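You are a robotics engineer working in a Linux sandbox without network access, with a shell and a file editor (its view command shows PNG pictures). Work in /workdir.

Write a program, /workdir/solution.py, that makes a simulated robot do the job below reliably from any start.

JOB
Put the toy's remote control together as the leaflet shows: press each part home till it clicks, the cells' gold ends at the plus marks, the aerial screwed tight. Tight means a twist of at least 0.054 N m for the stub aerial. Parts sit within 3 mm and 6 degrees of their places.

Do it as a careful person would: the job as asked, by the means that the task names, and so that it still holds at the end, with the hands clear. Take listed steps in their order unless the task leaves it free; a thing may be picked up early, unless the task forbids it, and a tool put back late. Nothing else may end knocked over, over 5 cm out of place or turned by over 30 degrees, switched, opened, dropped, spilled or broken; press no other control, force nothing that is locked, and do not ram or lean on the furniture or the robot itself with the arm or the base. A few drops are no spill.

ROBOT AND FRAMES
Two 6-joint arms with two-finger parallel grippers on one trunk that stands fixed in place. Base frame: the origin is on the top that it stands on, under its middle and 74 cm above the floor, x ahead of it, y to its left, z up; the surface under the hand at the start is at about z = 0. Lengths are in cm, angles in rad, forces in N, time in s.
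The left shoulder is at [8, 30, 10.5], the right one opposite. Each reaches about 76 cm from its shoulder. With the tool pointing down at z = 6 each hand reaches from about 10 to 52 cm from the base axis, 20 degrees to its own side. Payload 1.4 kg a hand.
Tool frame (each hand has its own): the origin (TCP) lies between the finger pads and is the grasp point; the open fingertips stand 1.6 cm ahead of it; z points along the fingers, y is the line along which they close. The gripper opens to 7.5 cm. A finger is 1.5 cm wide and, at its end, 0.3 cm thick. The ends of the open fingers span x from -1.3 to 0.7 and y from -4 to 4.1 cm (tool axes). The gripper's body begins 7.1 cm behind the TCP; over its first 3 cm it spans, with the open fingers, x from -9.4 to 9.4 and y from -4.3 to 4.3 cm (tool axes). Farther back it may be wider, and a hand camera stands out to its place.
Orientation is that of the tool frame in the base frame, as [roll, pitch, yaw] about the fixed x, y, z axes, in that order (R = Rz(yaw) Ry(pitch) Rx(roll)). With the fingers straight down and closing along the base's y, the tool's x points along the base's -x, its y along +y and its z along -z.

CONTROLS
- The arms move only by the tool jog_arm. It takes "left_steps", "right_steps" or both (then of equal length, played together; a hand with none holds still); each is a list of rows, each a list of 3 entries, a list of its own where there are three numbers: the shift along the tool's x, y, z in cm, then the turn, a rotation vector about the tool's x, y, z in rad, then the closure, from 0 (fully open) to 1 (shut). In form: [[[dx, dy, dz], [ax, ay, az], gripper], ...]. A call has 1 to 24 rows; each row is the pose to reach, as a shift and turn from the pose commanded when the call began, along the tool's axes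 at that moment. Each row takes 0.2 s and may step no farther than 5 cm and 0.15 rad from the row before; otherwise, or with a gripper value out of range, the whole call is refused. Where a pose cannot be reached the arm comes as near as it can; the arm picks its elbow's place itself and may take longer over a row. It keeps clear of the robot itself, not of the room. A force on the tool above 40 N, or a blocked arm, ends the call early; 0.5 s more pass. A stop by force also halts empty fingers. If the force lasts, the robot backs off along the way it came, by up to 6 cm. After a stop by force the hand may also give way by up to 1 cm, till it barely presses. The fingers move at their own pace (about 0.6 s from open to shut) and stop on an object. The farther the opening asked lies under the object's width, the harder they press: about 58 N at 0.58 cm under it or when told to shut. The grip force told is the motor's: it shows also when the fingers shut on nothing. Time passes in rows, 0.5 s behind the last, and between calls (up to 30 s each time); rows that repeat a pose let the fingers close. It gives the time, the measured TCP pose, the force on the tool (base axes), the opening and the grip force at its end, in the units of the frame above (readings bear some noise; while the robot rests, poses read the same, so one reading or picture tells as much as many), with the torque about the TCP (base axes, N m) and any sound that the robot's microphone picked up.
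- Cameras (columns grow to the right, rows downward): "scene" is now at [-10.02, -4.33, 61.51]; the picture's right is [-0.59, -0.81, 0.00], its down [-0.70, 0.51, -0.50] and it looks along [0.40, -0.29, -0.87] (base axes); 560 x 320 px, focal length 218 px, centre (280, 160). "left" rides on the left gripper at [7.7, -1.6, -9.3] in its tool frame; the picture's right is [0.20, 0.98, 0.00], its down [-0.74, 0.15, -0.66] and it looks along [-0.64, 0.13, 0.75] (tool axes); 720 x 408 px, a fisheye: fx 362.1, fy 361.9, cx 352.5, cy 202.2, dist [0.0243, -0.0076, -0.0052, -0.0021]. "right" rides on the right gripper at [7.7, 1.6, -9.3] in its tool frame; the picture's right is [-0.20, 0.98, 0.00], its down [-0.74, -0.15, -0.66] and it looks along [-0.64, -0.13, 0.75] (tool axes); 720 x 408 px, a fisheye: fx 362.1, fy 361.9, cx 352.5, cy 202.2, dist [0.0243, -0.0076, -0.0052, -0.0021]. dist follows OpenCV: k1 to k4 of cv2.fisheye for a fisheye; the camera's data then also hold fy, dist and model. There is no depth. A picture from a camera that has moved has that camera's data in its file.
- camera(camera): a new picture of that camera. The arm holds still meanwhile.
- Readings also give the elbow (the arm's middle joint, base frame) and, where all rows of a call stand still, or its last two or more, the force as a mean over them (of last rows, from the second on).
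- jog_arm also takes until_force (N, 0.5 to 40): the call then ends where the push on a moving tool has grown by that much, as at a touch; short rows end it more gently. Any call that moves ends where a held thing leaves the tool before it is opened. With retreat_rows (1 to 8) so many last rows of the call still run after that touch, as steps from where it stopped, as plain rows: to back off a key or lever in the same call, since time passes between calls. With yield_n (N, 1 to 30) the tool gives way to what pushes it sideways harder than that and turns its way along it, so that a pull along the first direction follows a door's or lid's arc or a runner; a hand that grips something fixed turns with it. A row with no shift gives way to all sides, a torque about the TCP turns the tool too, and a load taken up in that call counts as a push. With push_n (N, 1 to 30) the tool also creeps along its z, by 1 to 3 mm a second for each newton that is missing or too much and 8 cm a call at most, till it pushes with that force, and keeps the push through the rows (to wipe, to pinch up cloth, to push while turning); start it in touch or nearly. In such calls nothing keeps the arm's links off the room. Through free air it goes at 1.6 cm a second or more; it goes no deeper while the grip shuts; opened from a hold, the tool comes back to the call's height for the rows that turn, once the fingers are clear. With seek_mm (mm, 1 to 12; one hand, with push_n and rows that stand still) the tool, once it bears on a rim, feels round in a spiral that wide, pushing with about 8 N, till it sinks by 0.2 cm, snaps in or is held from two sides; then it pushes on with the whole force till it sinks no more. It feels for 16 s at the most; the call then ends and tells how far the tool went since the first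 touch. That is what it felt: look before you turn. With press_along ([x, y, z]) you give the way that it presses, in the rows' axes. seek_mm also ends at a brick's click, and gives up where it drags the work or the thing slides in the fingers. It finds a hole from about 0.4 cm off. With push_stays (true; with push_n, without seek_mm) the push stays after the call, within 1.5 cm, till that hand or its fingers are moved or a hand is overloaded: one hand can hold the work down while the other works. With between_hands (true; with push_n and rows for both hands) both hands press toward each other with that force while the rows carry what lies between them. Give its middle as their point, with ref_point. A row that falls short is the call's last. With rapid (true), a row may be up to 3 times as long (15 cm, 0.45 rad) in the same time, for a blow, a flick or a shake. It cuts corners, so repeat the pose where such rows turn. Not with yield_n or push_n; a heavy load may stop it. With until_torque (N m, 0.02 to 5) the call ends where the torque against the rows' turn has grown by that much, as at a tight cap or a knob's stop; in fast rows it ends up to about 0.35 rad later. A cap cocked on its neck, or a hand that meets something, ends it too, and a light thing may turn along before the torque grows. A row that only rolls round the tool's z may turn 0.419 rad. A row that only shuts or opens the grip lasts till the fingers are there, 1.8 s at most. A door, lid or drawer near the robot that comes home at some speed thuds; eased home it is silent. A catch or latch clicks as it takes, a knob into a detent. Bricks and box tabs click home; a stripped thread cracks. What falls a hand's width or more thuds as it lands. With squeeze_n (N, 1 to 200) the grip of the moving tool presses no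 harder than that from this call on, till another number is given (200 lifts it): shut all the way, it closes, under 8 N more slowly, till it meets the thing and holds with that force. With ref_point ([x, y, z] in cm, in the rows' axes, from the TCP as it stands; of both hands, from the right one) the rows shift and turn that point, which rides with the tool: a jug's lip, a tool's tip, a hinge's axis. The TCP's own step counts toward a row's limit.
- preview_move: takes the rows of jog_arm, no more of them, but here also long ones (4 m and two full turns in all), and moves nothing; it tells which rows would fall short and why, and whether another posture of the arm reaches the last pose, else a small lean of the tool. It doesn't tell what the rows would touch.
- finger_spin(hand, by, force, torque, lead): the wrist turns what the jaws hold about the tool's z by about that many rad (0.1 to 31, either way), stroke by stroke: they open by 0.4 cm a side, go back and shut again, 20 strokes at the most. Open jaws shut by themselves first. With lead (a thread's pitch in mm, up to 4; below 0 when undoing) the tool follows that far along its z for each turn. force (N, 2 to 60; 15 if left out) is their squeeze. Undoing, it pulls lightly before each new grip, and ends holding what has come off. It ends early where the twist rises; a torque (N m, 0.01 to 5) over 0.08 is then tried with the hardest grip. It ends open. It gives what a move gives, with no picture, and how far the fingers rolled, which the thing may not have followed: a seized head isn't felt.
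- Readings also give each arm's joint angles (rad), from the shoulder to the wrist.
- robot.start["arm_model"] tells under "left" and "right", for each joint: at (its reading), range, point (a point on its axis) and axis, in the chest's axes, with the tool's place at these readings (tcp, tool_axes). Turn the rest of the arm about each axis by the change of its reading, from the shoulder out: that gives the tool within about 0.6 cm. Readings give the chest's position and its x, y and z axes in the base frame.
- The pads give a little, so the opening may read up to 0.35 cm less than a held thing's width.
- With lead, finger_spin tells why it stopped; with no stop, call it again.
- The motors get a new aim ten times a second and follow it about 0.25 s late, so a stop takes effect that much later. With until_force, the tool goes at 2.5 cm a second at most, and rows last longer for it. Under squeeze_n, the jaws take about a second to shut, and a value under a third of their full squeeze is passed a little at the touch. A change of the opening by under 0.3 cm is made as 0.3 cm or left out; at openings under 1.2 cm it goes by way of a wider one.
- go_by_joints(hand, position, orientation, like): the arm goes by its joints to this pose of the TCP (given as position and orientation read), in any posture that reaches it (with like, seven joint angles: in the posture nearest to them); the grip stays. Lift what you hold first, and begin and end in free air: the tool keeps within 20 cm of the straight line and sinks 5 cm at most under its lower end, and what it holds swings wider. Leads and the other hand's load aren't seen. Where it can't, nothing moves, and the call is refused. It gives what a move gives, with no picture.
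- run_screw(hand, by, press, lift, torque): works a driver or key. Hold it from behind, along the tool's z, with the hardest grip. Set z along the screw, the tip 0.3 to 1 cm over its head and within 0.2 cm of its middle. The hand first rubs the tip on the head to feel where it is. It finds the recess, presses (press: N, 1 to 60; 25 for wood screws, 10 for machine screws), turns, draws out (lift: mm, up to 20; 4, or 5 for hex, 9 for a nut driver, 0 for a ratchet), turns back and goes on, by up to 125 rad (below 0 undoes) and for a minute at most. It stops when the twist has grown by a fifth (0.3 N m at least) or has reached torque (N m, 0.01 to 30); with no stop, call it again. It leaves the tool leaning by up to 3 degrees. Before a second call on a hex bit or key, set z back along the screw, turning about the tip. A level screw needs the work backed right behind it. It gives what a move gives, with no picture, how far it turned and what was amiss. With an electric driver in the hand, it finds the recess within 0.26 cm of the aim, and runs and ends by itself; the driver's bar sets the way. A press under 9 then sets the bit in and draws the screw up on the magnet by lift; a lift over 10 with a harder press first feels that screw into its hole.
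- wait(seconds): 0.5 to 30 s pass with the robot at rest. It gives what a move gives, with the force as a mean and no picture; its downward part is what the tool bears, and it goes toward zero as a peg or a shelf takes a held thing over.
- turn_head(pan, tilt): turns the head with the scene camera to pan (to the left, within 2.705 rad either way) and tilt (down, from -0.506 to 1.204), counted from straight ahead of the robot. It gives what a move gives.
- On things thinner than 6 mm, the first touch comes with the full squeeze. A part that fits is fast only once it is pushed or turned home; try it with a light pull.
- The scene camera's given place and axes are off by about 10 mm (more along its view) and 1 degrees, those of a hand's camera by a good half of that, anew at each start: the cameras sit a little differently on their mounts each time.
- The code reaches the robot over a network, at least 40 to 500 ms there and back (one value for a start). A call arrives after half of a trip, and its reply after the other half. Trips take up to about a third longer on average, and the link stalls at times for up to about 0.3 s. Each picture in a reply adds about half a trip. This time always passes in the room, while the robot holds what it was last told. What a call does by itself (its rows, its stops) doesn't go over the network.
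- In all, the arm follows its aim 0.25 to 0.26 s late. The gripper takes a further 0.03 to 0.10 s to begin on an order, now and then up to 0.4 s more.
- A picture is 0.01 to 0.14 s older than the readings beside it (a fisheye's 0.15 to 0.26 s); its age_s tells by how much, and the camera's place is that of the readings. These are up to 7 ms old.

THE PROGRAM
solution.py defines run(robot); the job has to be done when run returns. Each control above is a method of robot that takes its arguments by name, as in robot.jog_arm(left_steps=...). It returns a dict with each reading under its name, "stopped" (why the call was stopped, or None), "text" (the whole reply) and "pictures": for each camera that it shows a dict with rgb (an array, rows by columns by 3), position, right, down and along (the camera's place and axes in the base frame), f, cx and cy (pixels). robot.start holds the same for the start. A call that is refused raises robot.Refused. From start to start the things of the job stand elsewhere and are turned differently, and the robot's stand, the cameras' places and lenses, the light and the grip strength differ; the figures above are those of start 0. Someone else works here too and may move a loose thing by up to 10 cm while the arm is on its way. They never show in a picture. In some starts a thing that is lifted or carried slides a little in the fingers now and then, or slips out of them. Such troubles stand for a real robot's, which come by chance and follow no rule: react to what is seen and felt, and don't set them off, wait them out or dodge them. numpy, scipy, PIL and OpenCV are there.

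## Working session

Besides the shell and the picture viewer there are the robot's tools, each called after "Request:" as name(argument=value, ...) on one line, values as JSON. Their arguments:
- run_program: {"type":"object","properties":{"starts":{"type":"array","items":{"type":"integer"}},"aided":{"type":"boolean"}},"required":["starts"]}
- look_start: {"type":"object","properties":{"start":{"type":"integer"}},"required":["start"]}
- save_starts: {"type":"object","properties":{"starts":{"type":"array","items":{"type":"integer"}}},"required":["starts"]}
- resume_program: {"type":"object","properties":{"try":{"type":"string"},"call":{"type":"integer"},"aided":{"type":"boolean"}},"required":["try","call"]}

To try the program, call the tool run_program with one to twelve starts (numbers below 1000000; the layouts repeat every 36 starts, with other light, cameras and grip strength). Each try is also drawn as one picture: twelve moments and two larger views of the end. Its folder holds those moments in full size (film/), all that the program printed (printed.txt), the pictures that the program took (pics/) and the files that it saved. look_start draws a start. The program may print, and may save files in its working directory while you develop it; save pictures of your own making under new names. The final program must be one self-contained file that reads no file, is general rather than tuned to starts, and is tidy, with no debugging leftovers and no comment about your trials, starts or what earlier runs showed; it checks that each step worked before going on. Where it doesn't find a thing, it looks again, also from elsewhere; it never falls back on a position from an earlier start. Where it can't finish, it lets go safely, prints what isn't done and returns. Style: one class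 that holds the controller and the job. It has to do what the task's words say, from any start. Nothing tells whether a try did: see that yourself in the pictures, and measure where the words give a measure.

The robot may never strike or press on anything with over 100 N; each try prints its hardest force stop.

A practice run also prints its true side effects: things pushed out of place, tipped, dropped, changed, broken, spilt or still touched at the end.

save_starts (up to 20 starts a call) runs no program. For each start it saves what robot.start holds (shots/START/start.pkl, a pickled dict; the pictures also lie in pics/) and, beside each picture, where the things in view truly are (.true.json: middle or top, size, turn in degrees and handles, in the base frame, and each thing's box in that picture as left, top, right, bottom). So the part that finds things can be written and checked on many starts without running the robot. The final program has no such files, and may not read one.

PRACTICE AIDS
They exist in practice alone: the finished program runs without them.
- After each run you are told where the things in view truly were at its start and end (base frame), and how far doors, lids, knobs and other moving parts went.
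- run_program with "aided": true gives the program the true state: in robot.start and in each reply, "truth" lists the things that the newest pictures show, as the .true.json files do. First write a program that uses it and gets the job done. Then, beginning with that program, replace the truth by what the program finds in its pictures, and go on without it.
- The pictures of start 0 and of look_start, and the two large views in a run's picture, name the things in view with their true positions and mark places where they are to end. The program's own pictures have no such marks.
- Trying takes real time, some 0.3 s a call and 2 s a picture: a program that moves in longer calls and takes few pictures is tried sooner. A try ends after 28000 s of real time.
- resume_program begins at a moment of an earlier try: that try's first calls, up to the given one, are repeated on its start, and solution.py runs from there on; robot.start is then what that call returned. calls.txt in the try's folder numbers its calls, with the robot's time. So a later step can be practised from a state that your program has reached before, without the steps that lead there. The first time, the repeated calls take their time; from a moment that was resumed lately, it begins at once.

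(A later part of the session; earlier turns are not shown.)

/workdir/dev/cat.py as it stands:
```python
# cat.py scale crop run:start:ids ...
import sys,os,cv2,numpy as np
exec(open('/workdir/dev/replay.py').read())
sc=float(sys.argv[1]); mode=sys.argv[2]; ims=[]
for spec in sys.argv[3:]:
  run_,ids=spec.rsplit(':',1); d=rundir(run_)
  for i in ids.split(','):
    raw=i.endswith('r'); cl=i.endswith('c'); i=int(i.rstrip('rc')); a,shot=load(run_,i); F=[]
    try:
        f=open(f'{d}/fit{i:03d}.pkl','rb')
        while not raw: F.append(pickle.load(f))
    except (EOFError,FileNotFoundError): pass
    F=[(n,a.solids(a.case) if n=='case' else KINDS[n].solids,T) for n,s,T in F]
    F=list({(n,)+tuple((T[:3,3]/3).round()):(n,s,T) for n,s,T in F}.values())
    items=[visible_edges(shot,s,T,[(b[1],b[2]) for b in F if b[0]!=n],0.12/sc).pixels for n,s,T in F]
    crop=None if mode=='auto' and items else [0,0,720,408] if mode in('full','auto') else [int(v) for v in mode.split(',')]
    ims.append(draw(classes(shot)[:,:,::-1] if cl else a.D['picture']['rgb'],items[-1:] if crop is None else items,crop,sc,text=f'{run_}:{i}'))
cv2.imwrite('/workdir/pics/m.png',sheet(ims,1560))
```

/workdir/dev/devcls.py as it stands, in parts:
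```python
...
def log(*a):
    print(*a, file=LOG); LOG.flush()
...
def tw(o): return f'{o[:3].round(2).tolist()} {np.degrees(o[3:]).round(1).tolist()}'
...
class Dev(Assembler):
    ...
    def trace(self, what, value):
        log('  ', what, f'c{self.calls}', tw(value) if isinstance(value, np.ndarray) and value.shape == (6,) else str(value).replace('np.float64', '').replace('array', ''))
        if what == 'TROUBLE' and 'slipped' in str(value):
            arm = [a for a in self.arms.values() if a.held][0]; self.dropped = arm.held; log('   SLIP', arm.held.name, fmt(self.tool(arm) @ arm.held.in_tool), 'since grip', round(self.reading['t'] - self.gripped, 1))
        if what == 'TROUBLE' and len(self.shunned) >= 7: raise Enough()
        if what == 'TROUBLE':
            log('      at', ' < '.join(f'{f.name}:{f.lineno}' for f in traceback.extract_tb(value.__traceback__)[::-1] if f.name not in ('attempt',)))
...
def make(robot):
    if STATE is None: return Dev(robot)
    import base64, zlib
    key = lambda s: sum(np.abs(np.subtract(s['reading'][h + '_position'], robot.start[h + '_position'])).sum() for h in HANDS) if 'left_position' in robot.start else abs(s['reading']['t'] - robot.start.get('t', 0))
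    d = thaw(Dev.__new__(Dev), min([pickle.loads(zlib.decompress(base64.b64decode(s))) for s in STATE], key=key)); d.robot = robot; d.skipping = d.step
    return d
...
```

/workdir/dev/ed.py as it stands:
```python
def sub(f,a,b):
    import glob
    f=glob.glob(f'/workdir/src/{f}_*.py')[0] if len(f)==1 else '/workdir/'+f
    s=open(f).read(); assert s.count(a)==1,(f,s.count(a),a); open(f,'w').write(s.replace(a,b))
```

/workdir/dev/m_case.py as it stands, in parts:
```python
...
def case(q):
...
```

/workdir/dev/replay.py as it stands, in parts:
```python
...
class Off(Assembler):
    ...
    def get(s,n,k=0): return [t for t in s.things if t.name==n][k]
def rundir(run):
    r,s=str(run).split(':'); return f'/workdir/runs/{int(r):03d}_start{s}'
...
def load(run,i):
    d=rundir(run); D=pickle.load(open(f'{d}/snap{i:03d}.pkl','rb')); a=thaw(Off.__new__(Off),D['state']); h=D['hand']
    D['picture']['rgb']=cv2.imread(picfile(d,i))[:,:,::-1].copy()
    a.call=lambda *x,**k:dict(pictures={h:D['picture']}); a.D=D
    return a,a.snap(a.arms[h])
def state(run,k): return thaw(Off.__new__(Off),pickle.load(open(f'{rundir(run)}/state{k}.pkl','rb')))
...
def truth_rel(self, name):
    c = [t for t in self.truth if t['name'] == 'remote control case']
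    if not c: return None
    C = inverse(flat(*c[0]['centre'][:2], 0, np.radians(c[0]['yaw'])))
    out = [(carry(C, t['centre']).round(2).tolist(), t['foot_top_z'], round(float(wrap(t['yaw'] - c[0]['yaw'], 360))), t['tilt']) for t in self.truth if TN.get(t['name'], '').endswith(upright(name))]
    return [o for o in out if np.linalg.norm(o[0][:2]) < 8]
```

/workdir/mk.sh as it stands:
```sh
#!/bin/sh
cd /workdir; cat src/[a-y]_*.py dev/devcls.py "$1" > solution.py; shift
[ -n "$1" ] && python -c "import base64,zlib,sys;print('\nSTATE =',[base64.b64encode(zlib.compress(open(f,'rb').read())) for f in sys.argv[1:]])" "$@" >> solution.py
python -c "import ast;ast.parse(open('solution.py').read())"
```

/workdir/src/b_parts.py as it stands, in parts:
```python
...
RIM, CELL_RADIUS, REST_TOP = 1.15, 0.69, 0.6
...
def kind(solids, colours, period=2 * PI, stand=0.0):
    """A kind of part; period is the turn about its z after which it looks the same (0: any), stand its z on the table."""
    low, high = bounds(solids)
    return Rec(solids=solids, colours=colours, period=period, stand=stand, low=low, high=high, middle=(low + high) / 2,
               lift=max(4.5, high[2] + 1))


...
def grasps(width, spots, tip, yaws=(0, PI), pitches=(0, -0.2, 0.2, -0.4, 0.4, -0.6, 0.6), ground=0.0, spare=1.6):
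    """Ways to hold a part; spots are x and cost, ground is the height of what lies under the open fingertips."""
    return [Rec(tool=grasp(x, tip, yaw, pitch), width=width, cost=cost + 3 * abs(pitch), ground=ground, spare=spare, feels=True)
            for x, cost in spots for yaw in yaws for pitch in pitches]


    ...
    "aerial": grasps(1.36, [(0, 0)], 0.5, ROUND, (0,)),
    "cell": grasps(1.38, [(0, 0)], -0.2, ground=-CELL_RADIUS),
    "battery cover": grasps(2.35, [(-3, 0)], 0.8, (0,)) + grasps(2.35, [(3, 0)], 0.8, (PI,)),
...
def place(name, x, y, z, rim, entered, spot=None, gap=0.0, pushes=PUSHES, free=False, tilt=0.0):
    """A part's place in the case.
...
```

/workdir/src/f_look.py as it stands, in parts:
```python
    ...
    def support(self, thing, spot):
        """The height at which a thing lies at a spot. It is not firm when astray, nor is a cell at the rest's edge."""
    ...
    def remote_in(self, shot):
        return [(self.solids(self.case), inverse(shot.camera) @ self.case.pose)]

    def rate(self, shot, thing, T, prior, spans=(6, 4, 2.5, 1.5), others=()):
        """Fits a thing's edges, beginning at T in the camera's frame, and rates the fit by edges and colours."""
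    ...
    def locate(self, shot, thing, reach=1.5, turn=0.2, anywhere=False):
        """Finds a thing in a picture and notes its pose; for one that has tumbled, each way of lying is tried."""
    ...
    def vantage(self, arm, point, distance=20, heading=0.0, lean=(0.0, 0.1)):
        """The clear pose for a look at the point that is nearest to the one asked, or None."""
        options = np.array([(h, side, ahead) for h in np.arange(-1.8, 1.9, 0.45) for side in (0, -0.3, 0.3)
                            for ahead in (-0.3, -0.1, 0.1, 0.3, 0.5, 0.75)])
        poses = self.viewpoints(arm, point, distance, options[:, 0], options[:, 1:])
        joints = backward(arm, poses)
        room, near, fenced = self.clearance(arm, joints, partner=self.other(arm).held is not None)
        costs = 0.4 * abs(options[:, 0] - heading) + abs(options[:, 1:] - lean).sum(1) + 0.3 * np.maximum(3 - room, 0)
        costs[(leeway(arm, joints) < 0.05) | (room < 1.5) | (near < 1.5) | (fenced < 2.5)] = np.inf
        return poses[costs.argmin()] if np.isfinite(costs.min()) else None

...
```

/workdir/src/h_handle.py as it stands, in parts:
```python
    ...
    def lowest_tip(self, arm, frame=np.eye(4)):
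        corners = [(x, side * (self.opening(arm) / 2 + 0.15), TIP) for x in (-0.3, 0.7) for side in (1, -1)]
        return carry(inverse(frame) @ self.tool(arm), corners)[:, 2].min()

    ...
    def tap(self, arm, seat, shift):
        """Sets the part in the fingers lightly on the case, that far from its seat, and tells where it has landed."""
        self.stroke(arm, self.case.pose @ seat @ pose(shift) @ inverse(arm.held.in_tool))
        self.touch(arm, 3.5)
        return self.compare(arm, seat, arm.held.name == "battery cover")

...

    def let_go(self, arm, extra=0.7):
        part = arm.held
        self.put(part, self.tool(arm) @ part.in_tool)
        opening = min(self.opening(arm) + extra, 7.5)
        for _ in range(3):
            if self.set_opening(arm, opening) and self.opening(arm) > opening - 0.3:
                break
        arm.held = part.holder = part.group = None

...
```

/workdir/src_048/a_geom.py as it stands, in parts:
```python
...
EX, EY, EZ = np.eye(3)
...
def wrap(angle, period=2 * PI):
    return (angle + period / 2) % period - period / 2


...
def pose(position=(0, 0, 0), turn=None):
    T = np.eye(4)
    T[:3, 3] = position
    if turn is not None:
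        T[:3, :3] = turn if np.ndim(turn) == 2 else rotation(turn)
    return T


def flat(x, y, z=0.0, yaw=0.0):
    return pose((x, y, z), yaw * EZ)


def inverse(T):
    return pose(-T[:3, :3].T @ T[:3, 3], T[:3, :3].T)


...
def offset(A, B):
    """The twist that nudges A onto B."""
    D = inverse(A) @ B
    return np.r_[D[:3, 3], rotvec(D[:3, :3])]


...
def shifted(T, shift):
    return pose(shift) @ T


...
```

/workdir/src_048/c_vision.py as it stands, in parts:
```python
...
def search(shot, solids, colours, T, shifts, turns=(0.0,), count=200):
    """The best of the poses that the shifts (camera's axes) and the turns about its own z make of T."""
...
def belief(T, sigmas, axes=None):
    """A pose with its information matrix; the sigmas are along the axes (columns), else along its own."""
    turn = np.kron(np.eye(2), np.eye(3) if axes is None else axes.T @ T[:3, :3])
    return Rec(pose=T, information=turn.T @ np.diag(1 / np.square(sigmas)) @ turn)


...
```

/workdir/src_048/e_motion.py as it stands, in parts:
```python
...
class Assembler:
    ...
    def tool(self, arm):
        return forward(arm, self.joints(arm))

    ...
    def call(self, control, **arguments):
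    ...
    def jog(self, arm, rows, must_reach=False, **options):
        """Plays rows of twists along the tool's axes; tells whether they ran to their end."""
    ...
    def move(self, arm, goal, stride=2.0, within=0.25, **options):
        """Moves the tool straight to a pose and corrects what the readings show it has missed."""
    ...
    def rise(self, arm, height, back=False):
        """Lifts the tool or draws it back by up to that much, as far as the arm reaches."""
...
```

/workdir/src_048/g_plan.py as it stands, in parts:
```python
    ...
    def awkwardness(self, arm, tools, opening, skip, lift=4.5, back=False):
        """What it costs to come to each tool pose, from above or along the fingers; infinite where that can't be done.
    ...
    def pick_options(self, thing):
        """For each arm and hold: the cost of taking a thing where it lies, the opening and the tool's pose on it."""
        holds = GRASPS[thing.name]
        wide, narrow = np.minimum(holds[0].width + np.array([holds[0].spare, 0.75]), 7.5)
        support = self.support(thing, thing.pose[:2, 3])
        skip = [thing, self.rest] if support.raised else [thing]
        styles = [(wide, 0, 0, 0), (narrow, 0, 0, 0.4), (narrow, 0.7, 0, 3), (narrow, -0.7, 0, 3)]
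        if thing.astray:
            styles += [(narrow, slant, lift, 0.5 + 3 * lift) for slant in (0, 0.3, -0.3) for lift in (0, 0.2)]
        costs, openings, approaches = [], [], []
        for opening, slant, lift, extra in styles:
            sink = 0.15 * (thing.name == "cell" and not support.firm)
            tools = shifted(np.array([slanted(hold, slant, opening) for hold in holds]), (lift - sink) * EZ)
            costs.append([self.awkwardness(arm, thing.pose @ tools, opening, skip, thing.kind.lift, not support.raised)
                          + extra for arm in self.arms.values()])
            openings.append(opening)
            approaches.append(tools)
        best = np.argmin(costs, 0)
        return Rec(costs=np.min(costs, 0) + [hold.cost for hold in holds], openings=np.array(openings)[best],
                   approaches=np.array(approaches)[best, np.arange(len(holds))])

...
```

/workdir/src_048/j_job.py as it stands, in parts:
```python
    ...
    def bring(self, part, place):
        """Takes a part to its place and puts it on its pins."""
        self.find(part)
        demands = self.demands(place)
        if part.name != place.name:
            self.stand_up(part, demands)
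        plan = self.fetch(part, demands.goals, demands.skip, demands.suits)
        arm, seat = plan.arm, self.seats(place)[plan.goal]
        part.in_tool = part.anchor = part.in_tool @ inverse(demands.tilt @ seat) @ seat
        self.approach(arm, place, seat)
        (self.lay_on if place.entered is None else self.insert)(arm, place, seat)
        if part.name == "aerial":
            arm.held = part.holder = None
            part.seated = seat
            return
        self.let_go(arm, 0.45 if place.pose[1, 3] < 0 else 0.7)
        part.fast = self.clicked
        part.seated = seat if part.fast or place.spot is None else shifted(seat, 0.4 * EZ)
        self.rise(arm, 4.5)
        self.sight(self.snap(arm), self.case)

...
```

```bash
cd /workdir; export OMP_NUM_THREADS=1; python - <<'E'
exec(open('dev/ed.py').read())
sub('f','''for side in (0, -0.3, 0.3)
                            for ahead in (-0.3, -0.1, 0.1, 0.3, 0.5, 0.75)])''','''for side in (0, -0.3, 0.3, -0.6, 0.6)
                            for ahead in (-0.7, -0.5, -0.3, -0.1, 0.1, 0.3, 0.5, 0.75)])''')
sub('g','''            costs.append([self.awkwardness(arm, thing.pose @ tools, opening, skip, thing.kind.lift, not support.raised)
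                          + extra for arm in self.arms.values()])''','''            extra = extra + self.random.uniform(0, 0.6 * len(self.shunned), len(tools))
            costs.append([self.awkwardness(arm, thing.pose @ tools, opening, skip, thing.kind.lift, not support.raised)
                          + extra for arm in self.arms.values()])''')
sub('g','''        """For each arm and hold: the cost of taking a thing where it lies, the opening and the tool's pose on it."""''','''        """For each arm and hold: the cost of taking a thing where it lies, the opening and the tool's pose on it.

        The more often the step has gone wrong, the more of the choice is left to chance.
        """''')
sub('b','''"cell": grasps(1.38, [(0, 0)], -0.2,''','''"cell": grasps(1.38, [(0, 0), (1.2, 0.8), (-1.2, 0.8)], -0.2,''')
sub('j','''        self.let_go(arm, 0.45 if place.pose[1, 3] < 0 else 0.7)
''','''        if part.name == "cell":
            self.clear_rim(arm)
        self.let_go(arm, 0.45 if place.pose[1, 3] < 0 else 0.7)
''')
sub('h','''    def let_go(self, arm, extra=0.7):''','''    def clear_rim(self, arm):
        """Lifts the fingertips over the case's rim, since they would jam in it if they opened there."""
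        lack = RIM + 0.25 - self.lowest_tip(arm, self.case.pose)
        if lack > 0.1:
            self.move(arm, shifted(self.tool(arm), lack * EZ), within=0.1)

    def let_go(self, arm, extra=0.7):''')
E
cat > /tmp/t17.py <<'E'
exec(open('/workdir/dev/replay.py').read())
import glob,re
for d in sorted(glob.glob('/workdir/runs/04[789]_start*')):
    run=f"{int(d.split('/')[-1][:3])}:{d.split('start')[-1]}"
    L=open(d+'/log.txt').read()
    m=re.search(r'STEP 16.*',L,re.S)
    if not m: continue
    lines=m.group(0).split('\n'); tap=None; tips=None; out=[]; n=0
    for k,l in enumerate(lines):
        if 'TAP' in l: tap=np.array(l.split()[2:8],float); 
        if 'tips c' in l: tips=int(l.split()[1][1:])
        if l.startswith('   touch') and tips is not None:
            a,shot=load(run,tips); a.locate(shot,a.case); p=a.get('battery cover')
            T=inverse(shot.camera)@a.case.pose@flat(0,-1.92,1.78)
            f=a.rate(shot,p,T,belief(T,(.3,.3,.2,.1,.03,.03)),(12,8,6,4,2.5,1.5),a.remote_in(shot)); o=offset(T,f.pose)
            rest='\n'.join(lines[k:k+14]).split('TROUBLE')[0]; ok='snap' in rest; F=re.findall(r'snap.*\n.*F \S+ \S+ (\S+)',rest)
            t=l.split()
            print(run,tips,'tap',None if tap is None else (round(tap[0],2),round(tap[1]+1.92,2),tap[2],round(wrap(tap[5],180),1)),f'fit q{f.quality:.2f}',tw(o),'tip z',t[4],'yaw',t[7],'OK' if ok else '--',F); tips=None; tap=None; n+=1
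            if n>2: break
E
python /tmp/t17.py | sed 's/np.float64//g; s/[()]//g' | cut -c1-170
```

```text
47:132 912 tap 0.05, -0.05, 1.96, -0.0 fit q0.80 [-0.0, -0.09, -0.09] [-4.6, 0.6, 0.5] tip z 2.53 yaw -0.21 OK ['19.2']
47:133 961 tap 0.0, 0.02, 2.0, 0.3 fit q0.92 [-0.0, -0.05, -0.05] [-1.1, 4.3, 1.1] tip z 2.57 yaw 0.11 OK ['18.2']
47:135 1070 tap -0.05, 0.0, 1.79, 0.1 fit q0.83 [0.11, 0.02, -0.22] [3.3, 2.2, 0.8] tip z 2.61 yaw -30.23 OK ['18.7']
47:136 984 tap 0.02, -0.03, 1.76, 0.0 fit q0.92 [0.0, 0.1, -0.11] [2.5, 4.7, -0.8] tip z 2.53 yaw -0.37 OK ['17.1']
47:138 1017 tap -0.08, -0.03, 1.76, 0.2 fit q0.90 [0.0, 0.05, -0.26] [0.8, 3.2, 1.2] tip z 2.52 yaw -0.3 OK ['20.5']
47:139 1036 tap 0.02, -0.04, 1.64, -0.0 fit q0.85 [0.0, 0.03, -0.14] [0.2, 6.3, -0.9] tip z 2.46 yaw -0.44 OK ['18.6']
47:140 905 tap -0.08, -0.04, 1.78, 0.2 fit q0.89 [0.0, -0.03, 0.3] [-2.4, 3.9, -0.5] tip z 2.64 yaw -0.23 OK ['18.1']
47:143 1028 tap -0.07, -0.01, 1.74, -0.1 fit q0.94 [0.02, -0.02, -0.34] [3.1, 0.5, -0.2] tip z 2.72 yaw -0.23 -- []
48:144 982 tap 0.01, -0.01, 1.58, 0.1 fit q0.84 [-0.06, -0.1, -0.17] [-0.9, -1.8, -0.8] tip z 2.62 yaw -30.1 OK ['19.2']
48:145 983 tap 0.04, -0.01, 1.74, -0.1 fit q0.80 [-0.0, 0.01, -0.35] [-0.5, 4.2, -0.9] tip z 2.54 yaw -0.24 OK ['17.6']
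48:146 965 tap 0.05, 0.0, 1.75, -0.1 fit q0.55 [0.05, 0.02, -0.35] [-4.0, 1.9, 0.7] tip z 2.36 yaw 0.08 OK ['19.0']
48:147 954 tap -0.07, 0.01, 1.89, 0.1 fit q0.90 [0.0, 0.08, -0.17] [2.3, 4.4, -0.9] tip z 2.58 yaw -0.45 OK ['20.2']
48:148 999 tap 0.02, -0.04, 1.7, 0.2 fit q0.78 [0.0, 0.2, -0.24] [7.2, 2.6, -0.6] tip z 2.41 yaw -0.21 OK ['17.8']
48:149 1110 tap 0.12, -0.03, 1.89, -0.1 fit q0.97 [0.0, 0.07, -0.11] [1.7, -1.7, 0.0] tip z 2.63 yaw 0.31 OK []
48:150 1031 tap -0.02, -0.01, 1.83, -0.2 fit q0.91 [0.0, -0.09, -0.1] [-3.4, 0.9, 0.4] tip z 2.53 yaw -0.14 OK ['20.1']
48:151 1000 tap -0.05, -0.05, 1.81, 0.2 fit q0.92 [-0.0, -0.02, -0.08] [-0.3, -0.3, -0.1] tip z 2.57 yaw 0.08 OK ['18.3']
48:152 1190 tap 0.03, -0.03, 1.75, -0.1 fit q0.91 [0.0, -0.06, -0.1] [-2.6, 2.4, 0.7] tip z 2.52 yaw -0.11 OK ['17.9']
48:153 890 tap -0.06, 0.0, 1.46, 0.0 fit q0.83 [-0.0, -0.05, -0.52] [-2.3, 1.9, 1.0] tip z 2.55 yaw 0.08 OK ['18.2']
48:154 868 tap -0.03, 0.01, 1.81, -0.1 fit q0.81 [-0.0, -0.08, -0.17] [-5.7, 0.1, 0.2] tip z 2.49 yaw 0.09 OK ['19.1']
48:155 961 tap 0.02, -0.05, 2.02, -0.1 fit q0.79 [-0.04, 0.1, -0.32] [3.4, 1.1, 0.6] tip z 2.6 yaw 0.17 OK ['18.7']
49:156 966 tap -0.06, -0.02, 1.96, -0.1 fit q0.00 [-0.0, 0.1, -0.0] [3.5, -0.0, 0.6] tip z 2.5 yaw -0.02 OK ['18.5']
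49:157 992 tap 0.05, -0.04, 2.07, 0.1 fit q0.67 [-0.0, -0.01, 0.25] [2.5, 7.4, 0.7] tip z 3.05 yaw 0.04 -- []
49:157 1012 tap None fit q0.84 [0.38, -0.11, -0.04] [-2.7, -0.2, 0.1] tip z 3.15 yaw -29.54 -- []
49:157 1185 tap 0.01, -0.04, 1.67, -0.3 fit q0.75 [-0.0, -0.02, -0.28] [-3.1, -1.1, -0.1] tip z 2.52 yaw -0.11 OK ['19.3']
49:158 880 tap -0.03, -0.01, 1.71, 0.1 fit q0.09 [0.06, 0.04, -0.03] [0.7, 0.1, 0.2] tip z 2.52 yaw -0.36 OK ['23.0']
49:159 992 tap -0.0, -0.03, 1.76, -0.2 fit q0.95 [-0.0, -0.18, -0.27] [-0.4, -1.0, -0.7] tip z 2.78 yaw 0.01 -- []
49:159 1016 tap None fit q0.94 [-0.0, -0.19, -0.03] [1.0, -1.3, -0.5] tip z 2.85 yaw 0.51 OK ['7.9']
49:160 1081 tap 0.05, -0.05, 1.73, 0.2 fit q0.93 [-0.0, 0.17, -0.17] [6.4, 2.1, -0.9] tip z 2.53 yaw -0.24 OK ['17.9']
49:161 1137 tap 0.06, -0.06, 1.76, -0.1 fit q0.86 [-0.0, -0.03, -0.12] [-1.9, 1.4, 0.8] tip z 3.02 yaw -0.05 -- []
49:161 1160 tap None fit q0.93 [-0.01, 0.07, -0.29] [1.6, 0.4, 0.4] tip z 3.07 yaw 0.09 -- []
49:161 1263 tap -0.05, -0.11, 1.73, 0.0 fit q0.89 [0.0, 0.26, -0.25] [9.0, 3.0, -0.6] tip z 2.36 yaw 0.26 OK ['18.4']
49:162 939 tap 0.03, -0.02, 1.69, 0.5 fit q0.88 [0.0, -0.03, -0.07] [-1.2, -1.0, 0.1] tip z 3.03 yaw -0.06 -- []
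49:162 962 tap None fit q0.93 [-0.0, -0.02, -0.06] [-0.9, -0.5, 0.2] tip z 3.03 yaw -0.24 -- []
49:162 1034 tap -0.06, -0.04, 1.94, -0.1 fit q0.95 [0.0, -0.22, -0.52] [-0.4, -7.9, 2.1] tip z 2.31 yaw 0.03 -- []
49:163 876 tap 0.01, -0.04, 2.05, -0.2 fit q0.77 [-0.02, -0.05, -0.14] [-4.1, -0.1, 0.5] tip z 2.55 yaw 0.23 OK ['18.7']
49:167 923 tap -0.08, -0.02, 1.69, -0.1 fit q0.93 [-0.0, 0.03, -0.11] [0.5, 3.2, 1.0] tip z 2.99 yaw 0.41 -- []
49:167 948 tap None fit q0.87 [-0.0, 0.01, 0.18] [-2.2, 2.7, -0.6] tip z 2.56 yaw -0.01 OK ['20.6']
```

```bash
cd /workdir; cat > dev/exs.py <<'E'
# exs.py run:start snap ... -> /tmp/sN.pkl
import pickle,sys,types
exec(open('/workdir/dev/replay.py').read())
for k,spec in enumerate(sys.argv[1:]):
    r,s,i=spec.split(':'); pickle.dump(pickle.load(open(f'{rundir(r+":"+s)}/snap{int(i):03d}.pkl','rb'))['state'],open(f'/tmp/s{k}.pkl','wb'))
E
python dev/exs.py 49:162:939 49:157:992 49:161:1137; cat > dev/x_seek.py <<'E'

def run(robot):
    d = make(robot); d.reading = robot.start; arm = d.busy; d.state(arm, 'start')
    def look():
        d.call('camera', camera=arm.hand); c = [t for t in d.truth if 'case' in t['name']]
        log('   truth', d.truth_rel('battery cover'), c and (c[0]['centre'], c[0]['yaw']))
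    look()
    d.jog(arm, [np.zeros(6)] * 4, push_n=10, seek_mm=4, press_along=(-d.tool(arm)[2, :3]).tolist()); d.state(arm, 'seek'); log(d.reading['t']); look()
    d.rise(arm, 3); look()
    log('END')
E
./mk.sh dev/x_seek.py /tmp/s0.pkl /tmp/s1.pkl /tmp/s2.pkl; sed -n 938,941p runs/049_start162/calls.txt
```

```text
938 1571.8 s jog_arm
939 1572.0 s camera
940 1574.6 s jog_arm
941 1576.5 s jog_arm
```

Request:
resume_program(try="049_start162", call=940, aided=true)

```text
start 162: the program ran to its end; ended at 1584 s after 5 calls; force stops 0; side effects: none; picture: runs/050_start162/film.png
truly, at the start (base frame, cm): remote control case middle [33.5, -24.6, 1.7], turned 157.0 degrees; battery cell middle [43.2, 7.7, 0.7], turned -108.0 degrees; battery cell middle [46.7, -3.3, 0.7], turned 102.0 degrees; circuit board middle [21.5, 14.7, 2.0], turned -69.0 degrees; lever switch middle [13.8, -13.8, 1.0], turned -92.0 degrees; lever switch middle [30.2, -54.6, 1.0], turned -8.0 degrees; radio module middle [14.7, -49.3, 0.5], turned -92.0 degrees; face cover middle [29.2, -39.2, 0.7], turned -125.0 degrees; lever knob middle [30.1, -8.4, 0.6], turned 108.0 degrees; lever knob middle [29.7, -49.7, 0.6], turned 33.0 degrees; stub aerial middle [18.1, 6.1, 4.2], turned -69.0 degrees; battery cover middle [39.4, -8.2, 0.6], turned -88.0 degrees; remote control leaflet middle [59.4, -10.2, 13.3], turned -90.0 degrees; parts rest middle [18.9, 12.6, 0.8], turned -69.0 degrees; core pin holder middle [31.0, 61.5, 1.0], turned -90.0 degrees
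truly, at the end (base frame, cm): remote control case middle [24.9, -3.0, 1.7], turned -155.0 degrees; horn button middle [25.3, -4.0, 2.2], turned 120.0 degrees; battery cell middle [21.5, -2.5, 1.4], turned -155.0 degrees; battery cell middle [26.6, -0.1, 1.4], turned -155.0 degrees; lever switch middle [21.6, -5.8, 2.7], turned -155.0 degrees; lever switch middle [29.1, -2.3, 2.7], turned -154.0 degrees; face cover middle [25.4, -4.1, 1.9], turned -155.0 degrees; lever knob middle [21.6, -5.8, 3.9], turned -46.0 degrees; lever knob middle [29.1, -2.3, 3.9], turned 124.0 degrees; stub aerial middle [19.2, -7.0, 6.3], turned -71.0 degrees; battery cover middle [24.1, -1.3, 1.8], turned -155.0 degrees; parts rest middle [18.9, 12.6, 0.8], turned -69.0 degrees; remote control leaflet middle [59.4, -10.2, 13.3], turned -90.0 degrees; core pin holder middle [31.0, 61.5, 1.0], turned -90.0 degrees
```

```bash
cd /workdir; cat runs/050_start162/log.txt | cut -c1-400
```

```text
   start c939 -0.25 -1.96 3.03 179.98 0.09 -0.03 F 0.2 0.5 4.3 o 0.0
   truth [([0.19, -1.96, 2.4], [1.8, 3.0], 0, 0)] ([24.9, -3.0, 1.7], -155.0)
   !! c941 stopped in row 4 (right hand): it sank and bears again, or is held from two sides; the commanded pose is now the measured one ['the right tool went since the first touch: [-0.41, 0.42, -0.53]', 'heard: snap', 'stopped in row 4 (right hand): it sank and bears again, or is held from two sides; the commanded pose is now the measured one']
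   seek c941 -0.13 -2.51 2.52 178.74 0.55 -0.03 F -0.3 0.6 0.1 o 0.0
1581.6
   truth [([0.01, -1.88, 1.8], [1.2, 2.5], 0, 0)] ([24.9, -3.0, 1.7], -155.0)
   truth [([0.01, -1.88, 1.8], [1.2, 2.5], 0, 0)] ([24.9, -3.0, 1.7], -155.0)
END
```

Request:
resume_program(try="049_start161", call=1138, aided=true)

```text
start 161: the program ran to its end; ended at 1955 s after 6 calls; force stops 0; side effects: rc door is still touched; picture: runs/051_start161/film.png
truly, at the start (base frame, cm): remote control case middle [24.6, 6.8, 1.7], turned 153.0 degrees; horn button middle [18.9, -6.3, 0.9], turned 147.0 degrees; battery cell middle [20.3, 21.2, 0.7], turned 61.0 degrees; battery cell middle [23.6, 29.2, 0.7], turned -92.0 degrees; circuit board middle [38.9, 23.8, 2.0], turned -124.0 degrees; lever switch middle [9.4, 0.9, 1.0], turned -127.0 degrees; lever switch middle [37.4, -7.8, 1.0], turned -53.0 degrees; radio module middle [-3.0, -18.6, 0.5], turned -91.0 degrees; face cover middle [22.9, -26.4, 0.7], turned -139.0 degrees; lever knob middle [41.9, 0.0, 0.6], turned 156.0 degrees; lever knob middle [32.2, -6.0, 0.6], turned 45.0 degrees; stub aerial middle [30.0, 21.6, 4.2], turned -124.0 degrees; battery cover middle [6.7, -12.5, 0.6], turned 136.0 degrees; parts rest middle [35.7, 24.7, 0.8], turned -124.0 degrees; remote control leaflet middle [56.9, 6.2, 13.3], turned -89.0 degrees
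truly, at the end (base frame, cm): remote control case middle [23.7, 4.5, 1.7], turned 139.0 degrees; horn button middle [23.0, 3.6, 2.2], turned -101.0 degrees; battery cell middle [22.9, 7.7, 1.4], turned 139.0 degrees; battery cell middle [27.1, 4.0, 1.4], turned 139.0 degrees; circuit board middle [23.0, 3.6, 1.7], turned 139.0 degrees; lever switch middle [19.9, 6.3, 2.7], turned -132.0 degrees; lever switch middle [26.1, 0.9, 2.7], turned -41.0 degrees; face cover middle [22.9, 3.6, 1.9], turned 139.0 degrees; lever knob middle [26.1, 0.9, 3.9], turned -37.0 degrees; lever knob middle [19.9, 6.3, 3.9], turned -148.0 degrees; stub aerial middle [17.8, 8.1, 6.3], turned 79.0 degrees; battery cover middle [25.9, 7.3, 2.3], turned -42.0 degrees; parts rest middle [35.7, 24.7, 0.8], turned -124.0 degrees; remote control leaflet middle [56.9, 6.2, 13.3], turned -89.0 degrees
```

Request:
resume_program(try="049_start157", call=993, aided=true)

```text
start 157: the program ran to its end; ended at 1568 s after 6 calls; force stops 0; side effects: none; picture: runs/052_start157/film.png
truly, at the start (base frame, cm): remote control case middle [32.2, 17.7, 1.7], turned -52.0 degrees; horn button middle [22.0, 7.4, 0.9], turned 101.0 degrees; battery cell middle [16.1, 47.7, 0.7], turned -162.0 degrees; battery cell middle [29.9, 40.5, 1.3], turned -31.0 degrees; circuit board middle [36.3, 42.4, 2.0], turned -98.0 degrees; lever switch middle [18.4, -26.9, 1.0], turned 94.0 degrees; lever switch middle [12.2, 3.6, 1.0], turned -68.0 degrees; radio module middle [32.1, -20.7, 0.5], turned 26.0 degrees; face cover middle [27.4, -1.1, 0.7], turned 3.0 degrees; lever knob middle [43.9, -2.8, 0.6], turned 143.0 degrees; lever knob middle [38.8, 5.7, 0.6], turned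 92.0 degrees; stub aerial middle [29.2, 36.5, 4.2], turned -98.0 degrees; battery cover middle [10.7, 14.5, 0.6], turned 156.0 degrees; parts rest middle [33.0, 41.8, 0.8], turned -98.0 degrees; remote control leaflet middle [59.7, 27.1, 13.3], turned -90.0 degrees
truly, at the end (base frame, cm): remote control case middle [16.4, -11.2, 1.7], turned -3.0 degrees; horn button middle [16.5, -10.0, 2.2], turned -83.0 degrees; battery cell middle [13.5, -12.9, 1.4], turned -3.0 degrees; battery cell middle [19.1, -13.2, 1.4], turned -4.0 degrees; circuit board middle [16.5, -10.0, 1.7], turned -3.0 degrees; lever switch middle [20.6, -10.3, 2.7], turned -3.0 degrees; lever switch middle [12.4, -9.8, 2.7], turned 88.0 degrees; face cover middle [16.5, -10.0, 1.9], turned -3.0 degrees; lever knob middle [20.6, -10.2, 3.9], turned 139.0 degrees; lever knob middle [12.4, -9.8, 3.9], turned -129.0 degrees; stub aerial middle [23.3, -10.4, 6.3], turned 12.0 degrees; battery cover middle [17.2, -13.2, 2.2], turned -3.0 degrees; parts rest middle [33.0, 41.9, 0.8], turned -98.0 degrees; remote control leaflet middle [59.7, 27.1, 13.3], turned -90.0 degrees
```

```bash
cd /workdir; cat runs/051_*/log.txt runs/052_*/log.txt | cut -c1-400
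```

```text
   start c1137 -0.14 -1.86 2.99 179.89 -0.27 -0.16 F -0.6 0.2 3.7 o 0.0
   truth [([0.22, -1.93, 2.4], [1.8, 3.1], -180, 0)] ([23.9, 4.6, 1.7], 139.0)
   !! c1139 stopped in row 4 (right hand): it sank and bears again, or is held from two sides; the commanded pose is now the measured one ['the right tool went since the first touch: [1.54, 2.07, -2.95]', 'stopped in row 4 (right hand): it sank and bears again, or is held from two sides; the commanded pose is now the measured one']
   seek c1139 0.16 -4.59 0.06 174.41 -1.29 -0.56 F -0.3 0.0 0.0 o 0.0
1952.0
   truth [([0.15, -2.92, 2.5], [1.2, 3.8], -180, 72)] ([23.7, 4.5, 1.7], 139.0)
   truth [([0.18, -3.56, 2.3], [1.0, 3.6], 179, 106)] ([23.7, 4.5, 1.7], 139.0)
END
   start c992 -0.09 -1.93 3.09 179.86 -0.34 0.28 F -1.0 -0.1 4.0 o 0.0
   truth [([0.6, -1.97, 2.5], [1.8, 3.2], 0, 0)] ([16.4, -11.2, 1.7], -3.0)
   !! c994 None ['the right tool went since the first touch: [0.21, -0.01, -0.2]']
   seek c994 0.2 -2.0 2.88 -177.88 -3.37 -0.18 F 1.4 0.1 7.1 o 0.0
1565.2
   truth [([0.9, -1.86, 2.2], [1.2, 3.2], 0, 3)] ([16.4, -11.2, 1.7], -3.0)
   truth [([0.9, -1.96, 2.2], [1.2, 3.2], 0, 3)] ([16.4, -11.2, 1.7], -3.0)
END
```

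```bash
cd /workdir; export OMP_NUM_THREADS=1; for r in 157 161 162; do awk '/STEP 16/,0' runs/049_start$r/log.txt | grep -E "TAP|held|TROUBLE|loc .* case" | grep -B5 -A1 -m1 TROUBLE | cut -c1-120; done; python dev/cat.py 0.72 full 49:157:978 49:161:1125 49:162:925 49:157:1005 49:161:1150 49:162:952 2>&1 | tail -1
```

```text
   TAP c978 0.05 -1.96 2.07 0.27 0.92 -179.89 F -0.5 -0.9 5.3 o 2.26
 loc 982 r case q0.78 s0.52 n346 [16.0, -11.54, 0.11, 0.77, 0.69, -3.43] e0.5 0.2s
 loc 986 r case q0.69 s0.56 n420 [16.44, -11.57, 0.19, 0.59, -1.05, -3.47] e0.4 0.4s
 loc 990 r case q0.58 s0.57 n402 [16.4, -11.52, 0.13, 0.68, -0.95, -3.76] e0.3 1.7s
 loc 992 r case q0.61 s0.58 n427 [16.32, -11.51, 0.17, 0.86, -0.96, -3.51] e0.3 1.6s
   TROUBLE c1002 the battery cover does not sit home
 loc 1006 r case q0.81 s0.56 n381 [16.16, -11.62, -0.05, 0.09, 0.6, -3.54] e0.5 0.2s
 loc 1072 r case None 1.8s
   TROUBLE c1072 the case is not where it was
 loc 1085 l case q0.73 s0.56 n1174 [23.59, 4.4, 0.1, -0.31, -0.2, 138.29] e0.4 0.6s
 loc 929 r case q0.75 s0.58 n455 [24.47, -3.15, 0.15, -0.02, -0.26, -154.87] e0.5 0.3s
 loc 932 r case q0.70 s0.60 n459 [24.53, -3.19, 0.23, -0.01, -0.69, -155.28] e0.4 0.5s
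 loc 935 r case q0.59 s0.70 n415 [24.55, -3.0, 0.09, -0.05, -0.44, -155.19] e0.3 0.5s
 loc 937 r case q0.60 s0.71 n421 [24.45, -2.93, 0.09, 0.05, -0.43, -155.01] e0.4 0.5s
 loc 939 r case q0.60 s0.71 n429 [24.44, -2.92, 0.09, 0.05, -0.33, -154.91] e0.5 0.5s
   TROUBLE c949 the battery cover does not sit home
 loc 953 r case q0.79 s0.63 n654 [24.55, -3.02, 0.27, -1.01, -0.23, -154.87] e0.3 0.3s
FileNotFoundError: [Errno 2] No such file or directory: '/workdir/runs/049_start161/snap1125.pkl'
```

```bash
cd /workdir; ls; wc -l src/*.py; cat mk.sh
```

```text
dev
mk.sh
pics
runs
shots
solution.py
src
src_042
src_045
src_047
src_048
start0
   229 src/a_geom.py
   223 src/b_parts.py
   236 src/c_vision.py
   207 src/d_arm.py
   247 src/e_motion.py
   306 src/f_look.py
   141 src/g_plan.py
   371 src/h_handle.py
   146 src/i_find.py
   228 src/j_job.py
  2334 total
#!/bin/sh
cd /workdir; cat src/[a-y]_*.py dev/devcls.py "$1" > solution.py; shift
[ -n "$1" ] && python -c "import base64,zlib,sys;print('\nSTATE =',[base64.b64encode(zlib.compress(open(f,'rb').read())) for f in sys.argv[1:]])" "$@" >> solution.py
python -c "import ast;ast.parse(open('solution.py').read())"
```

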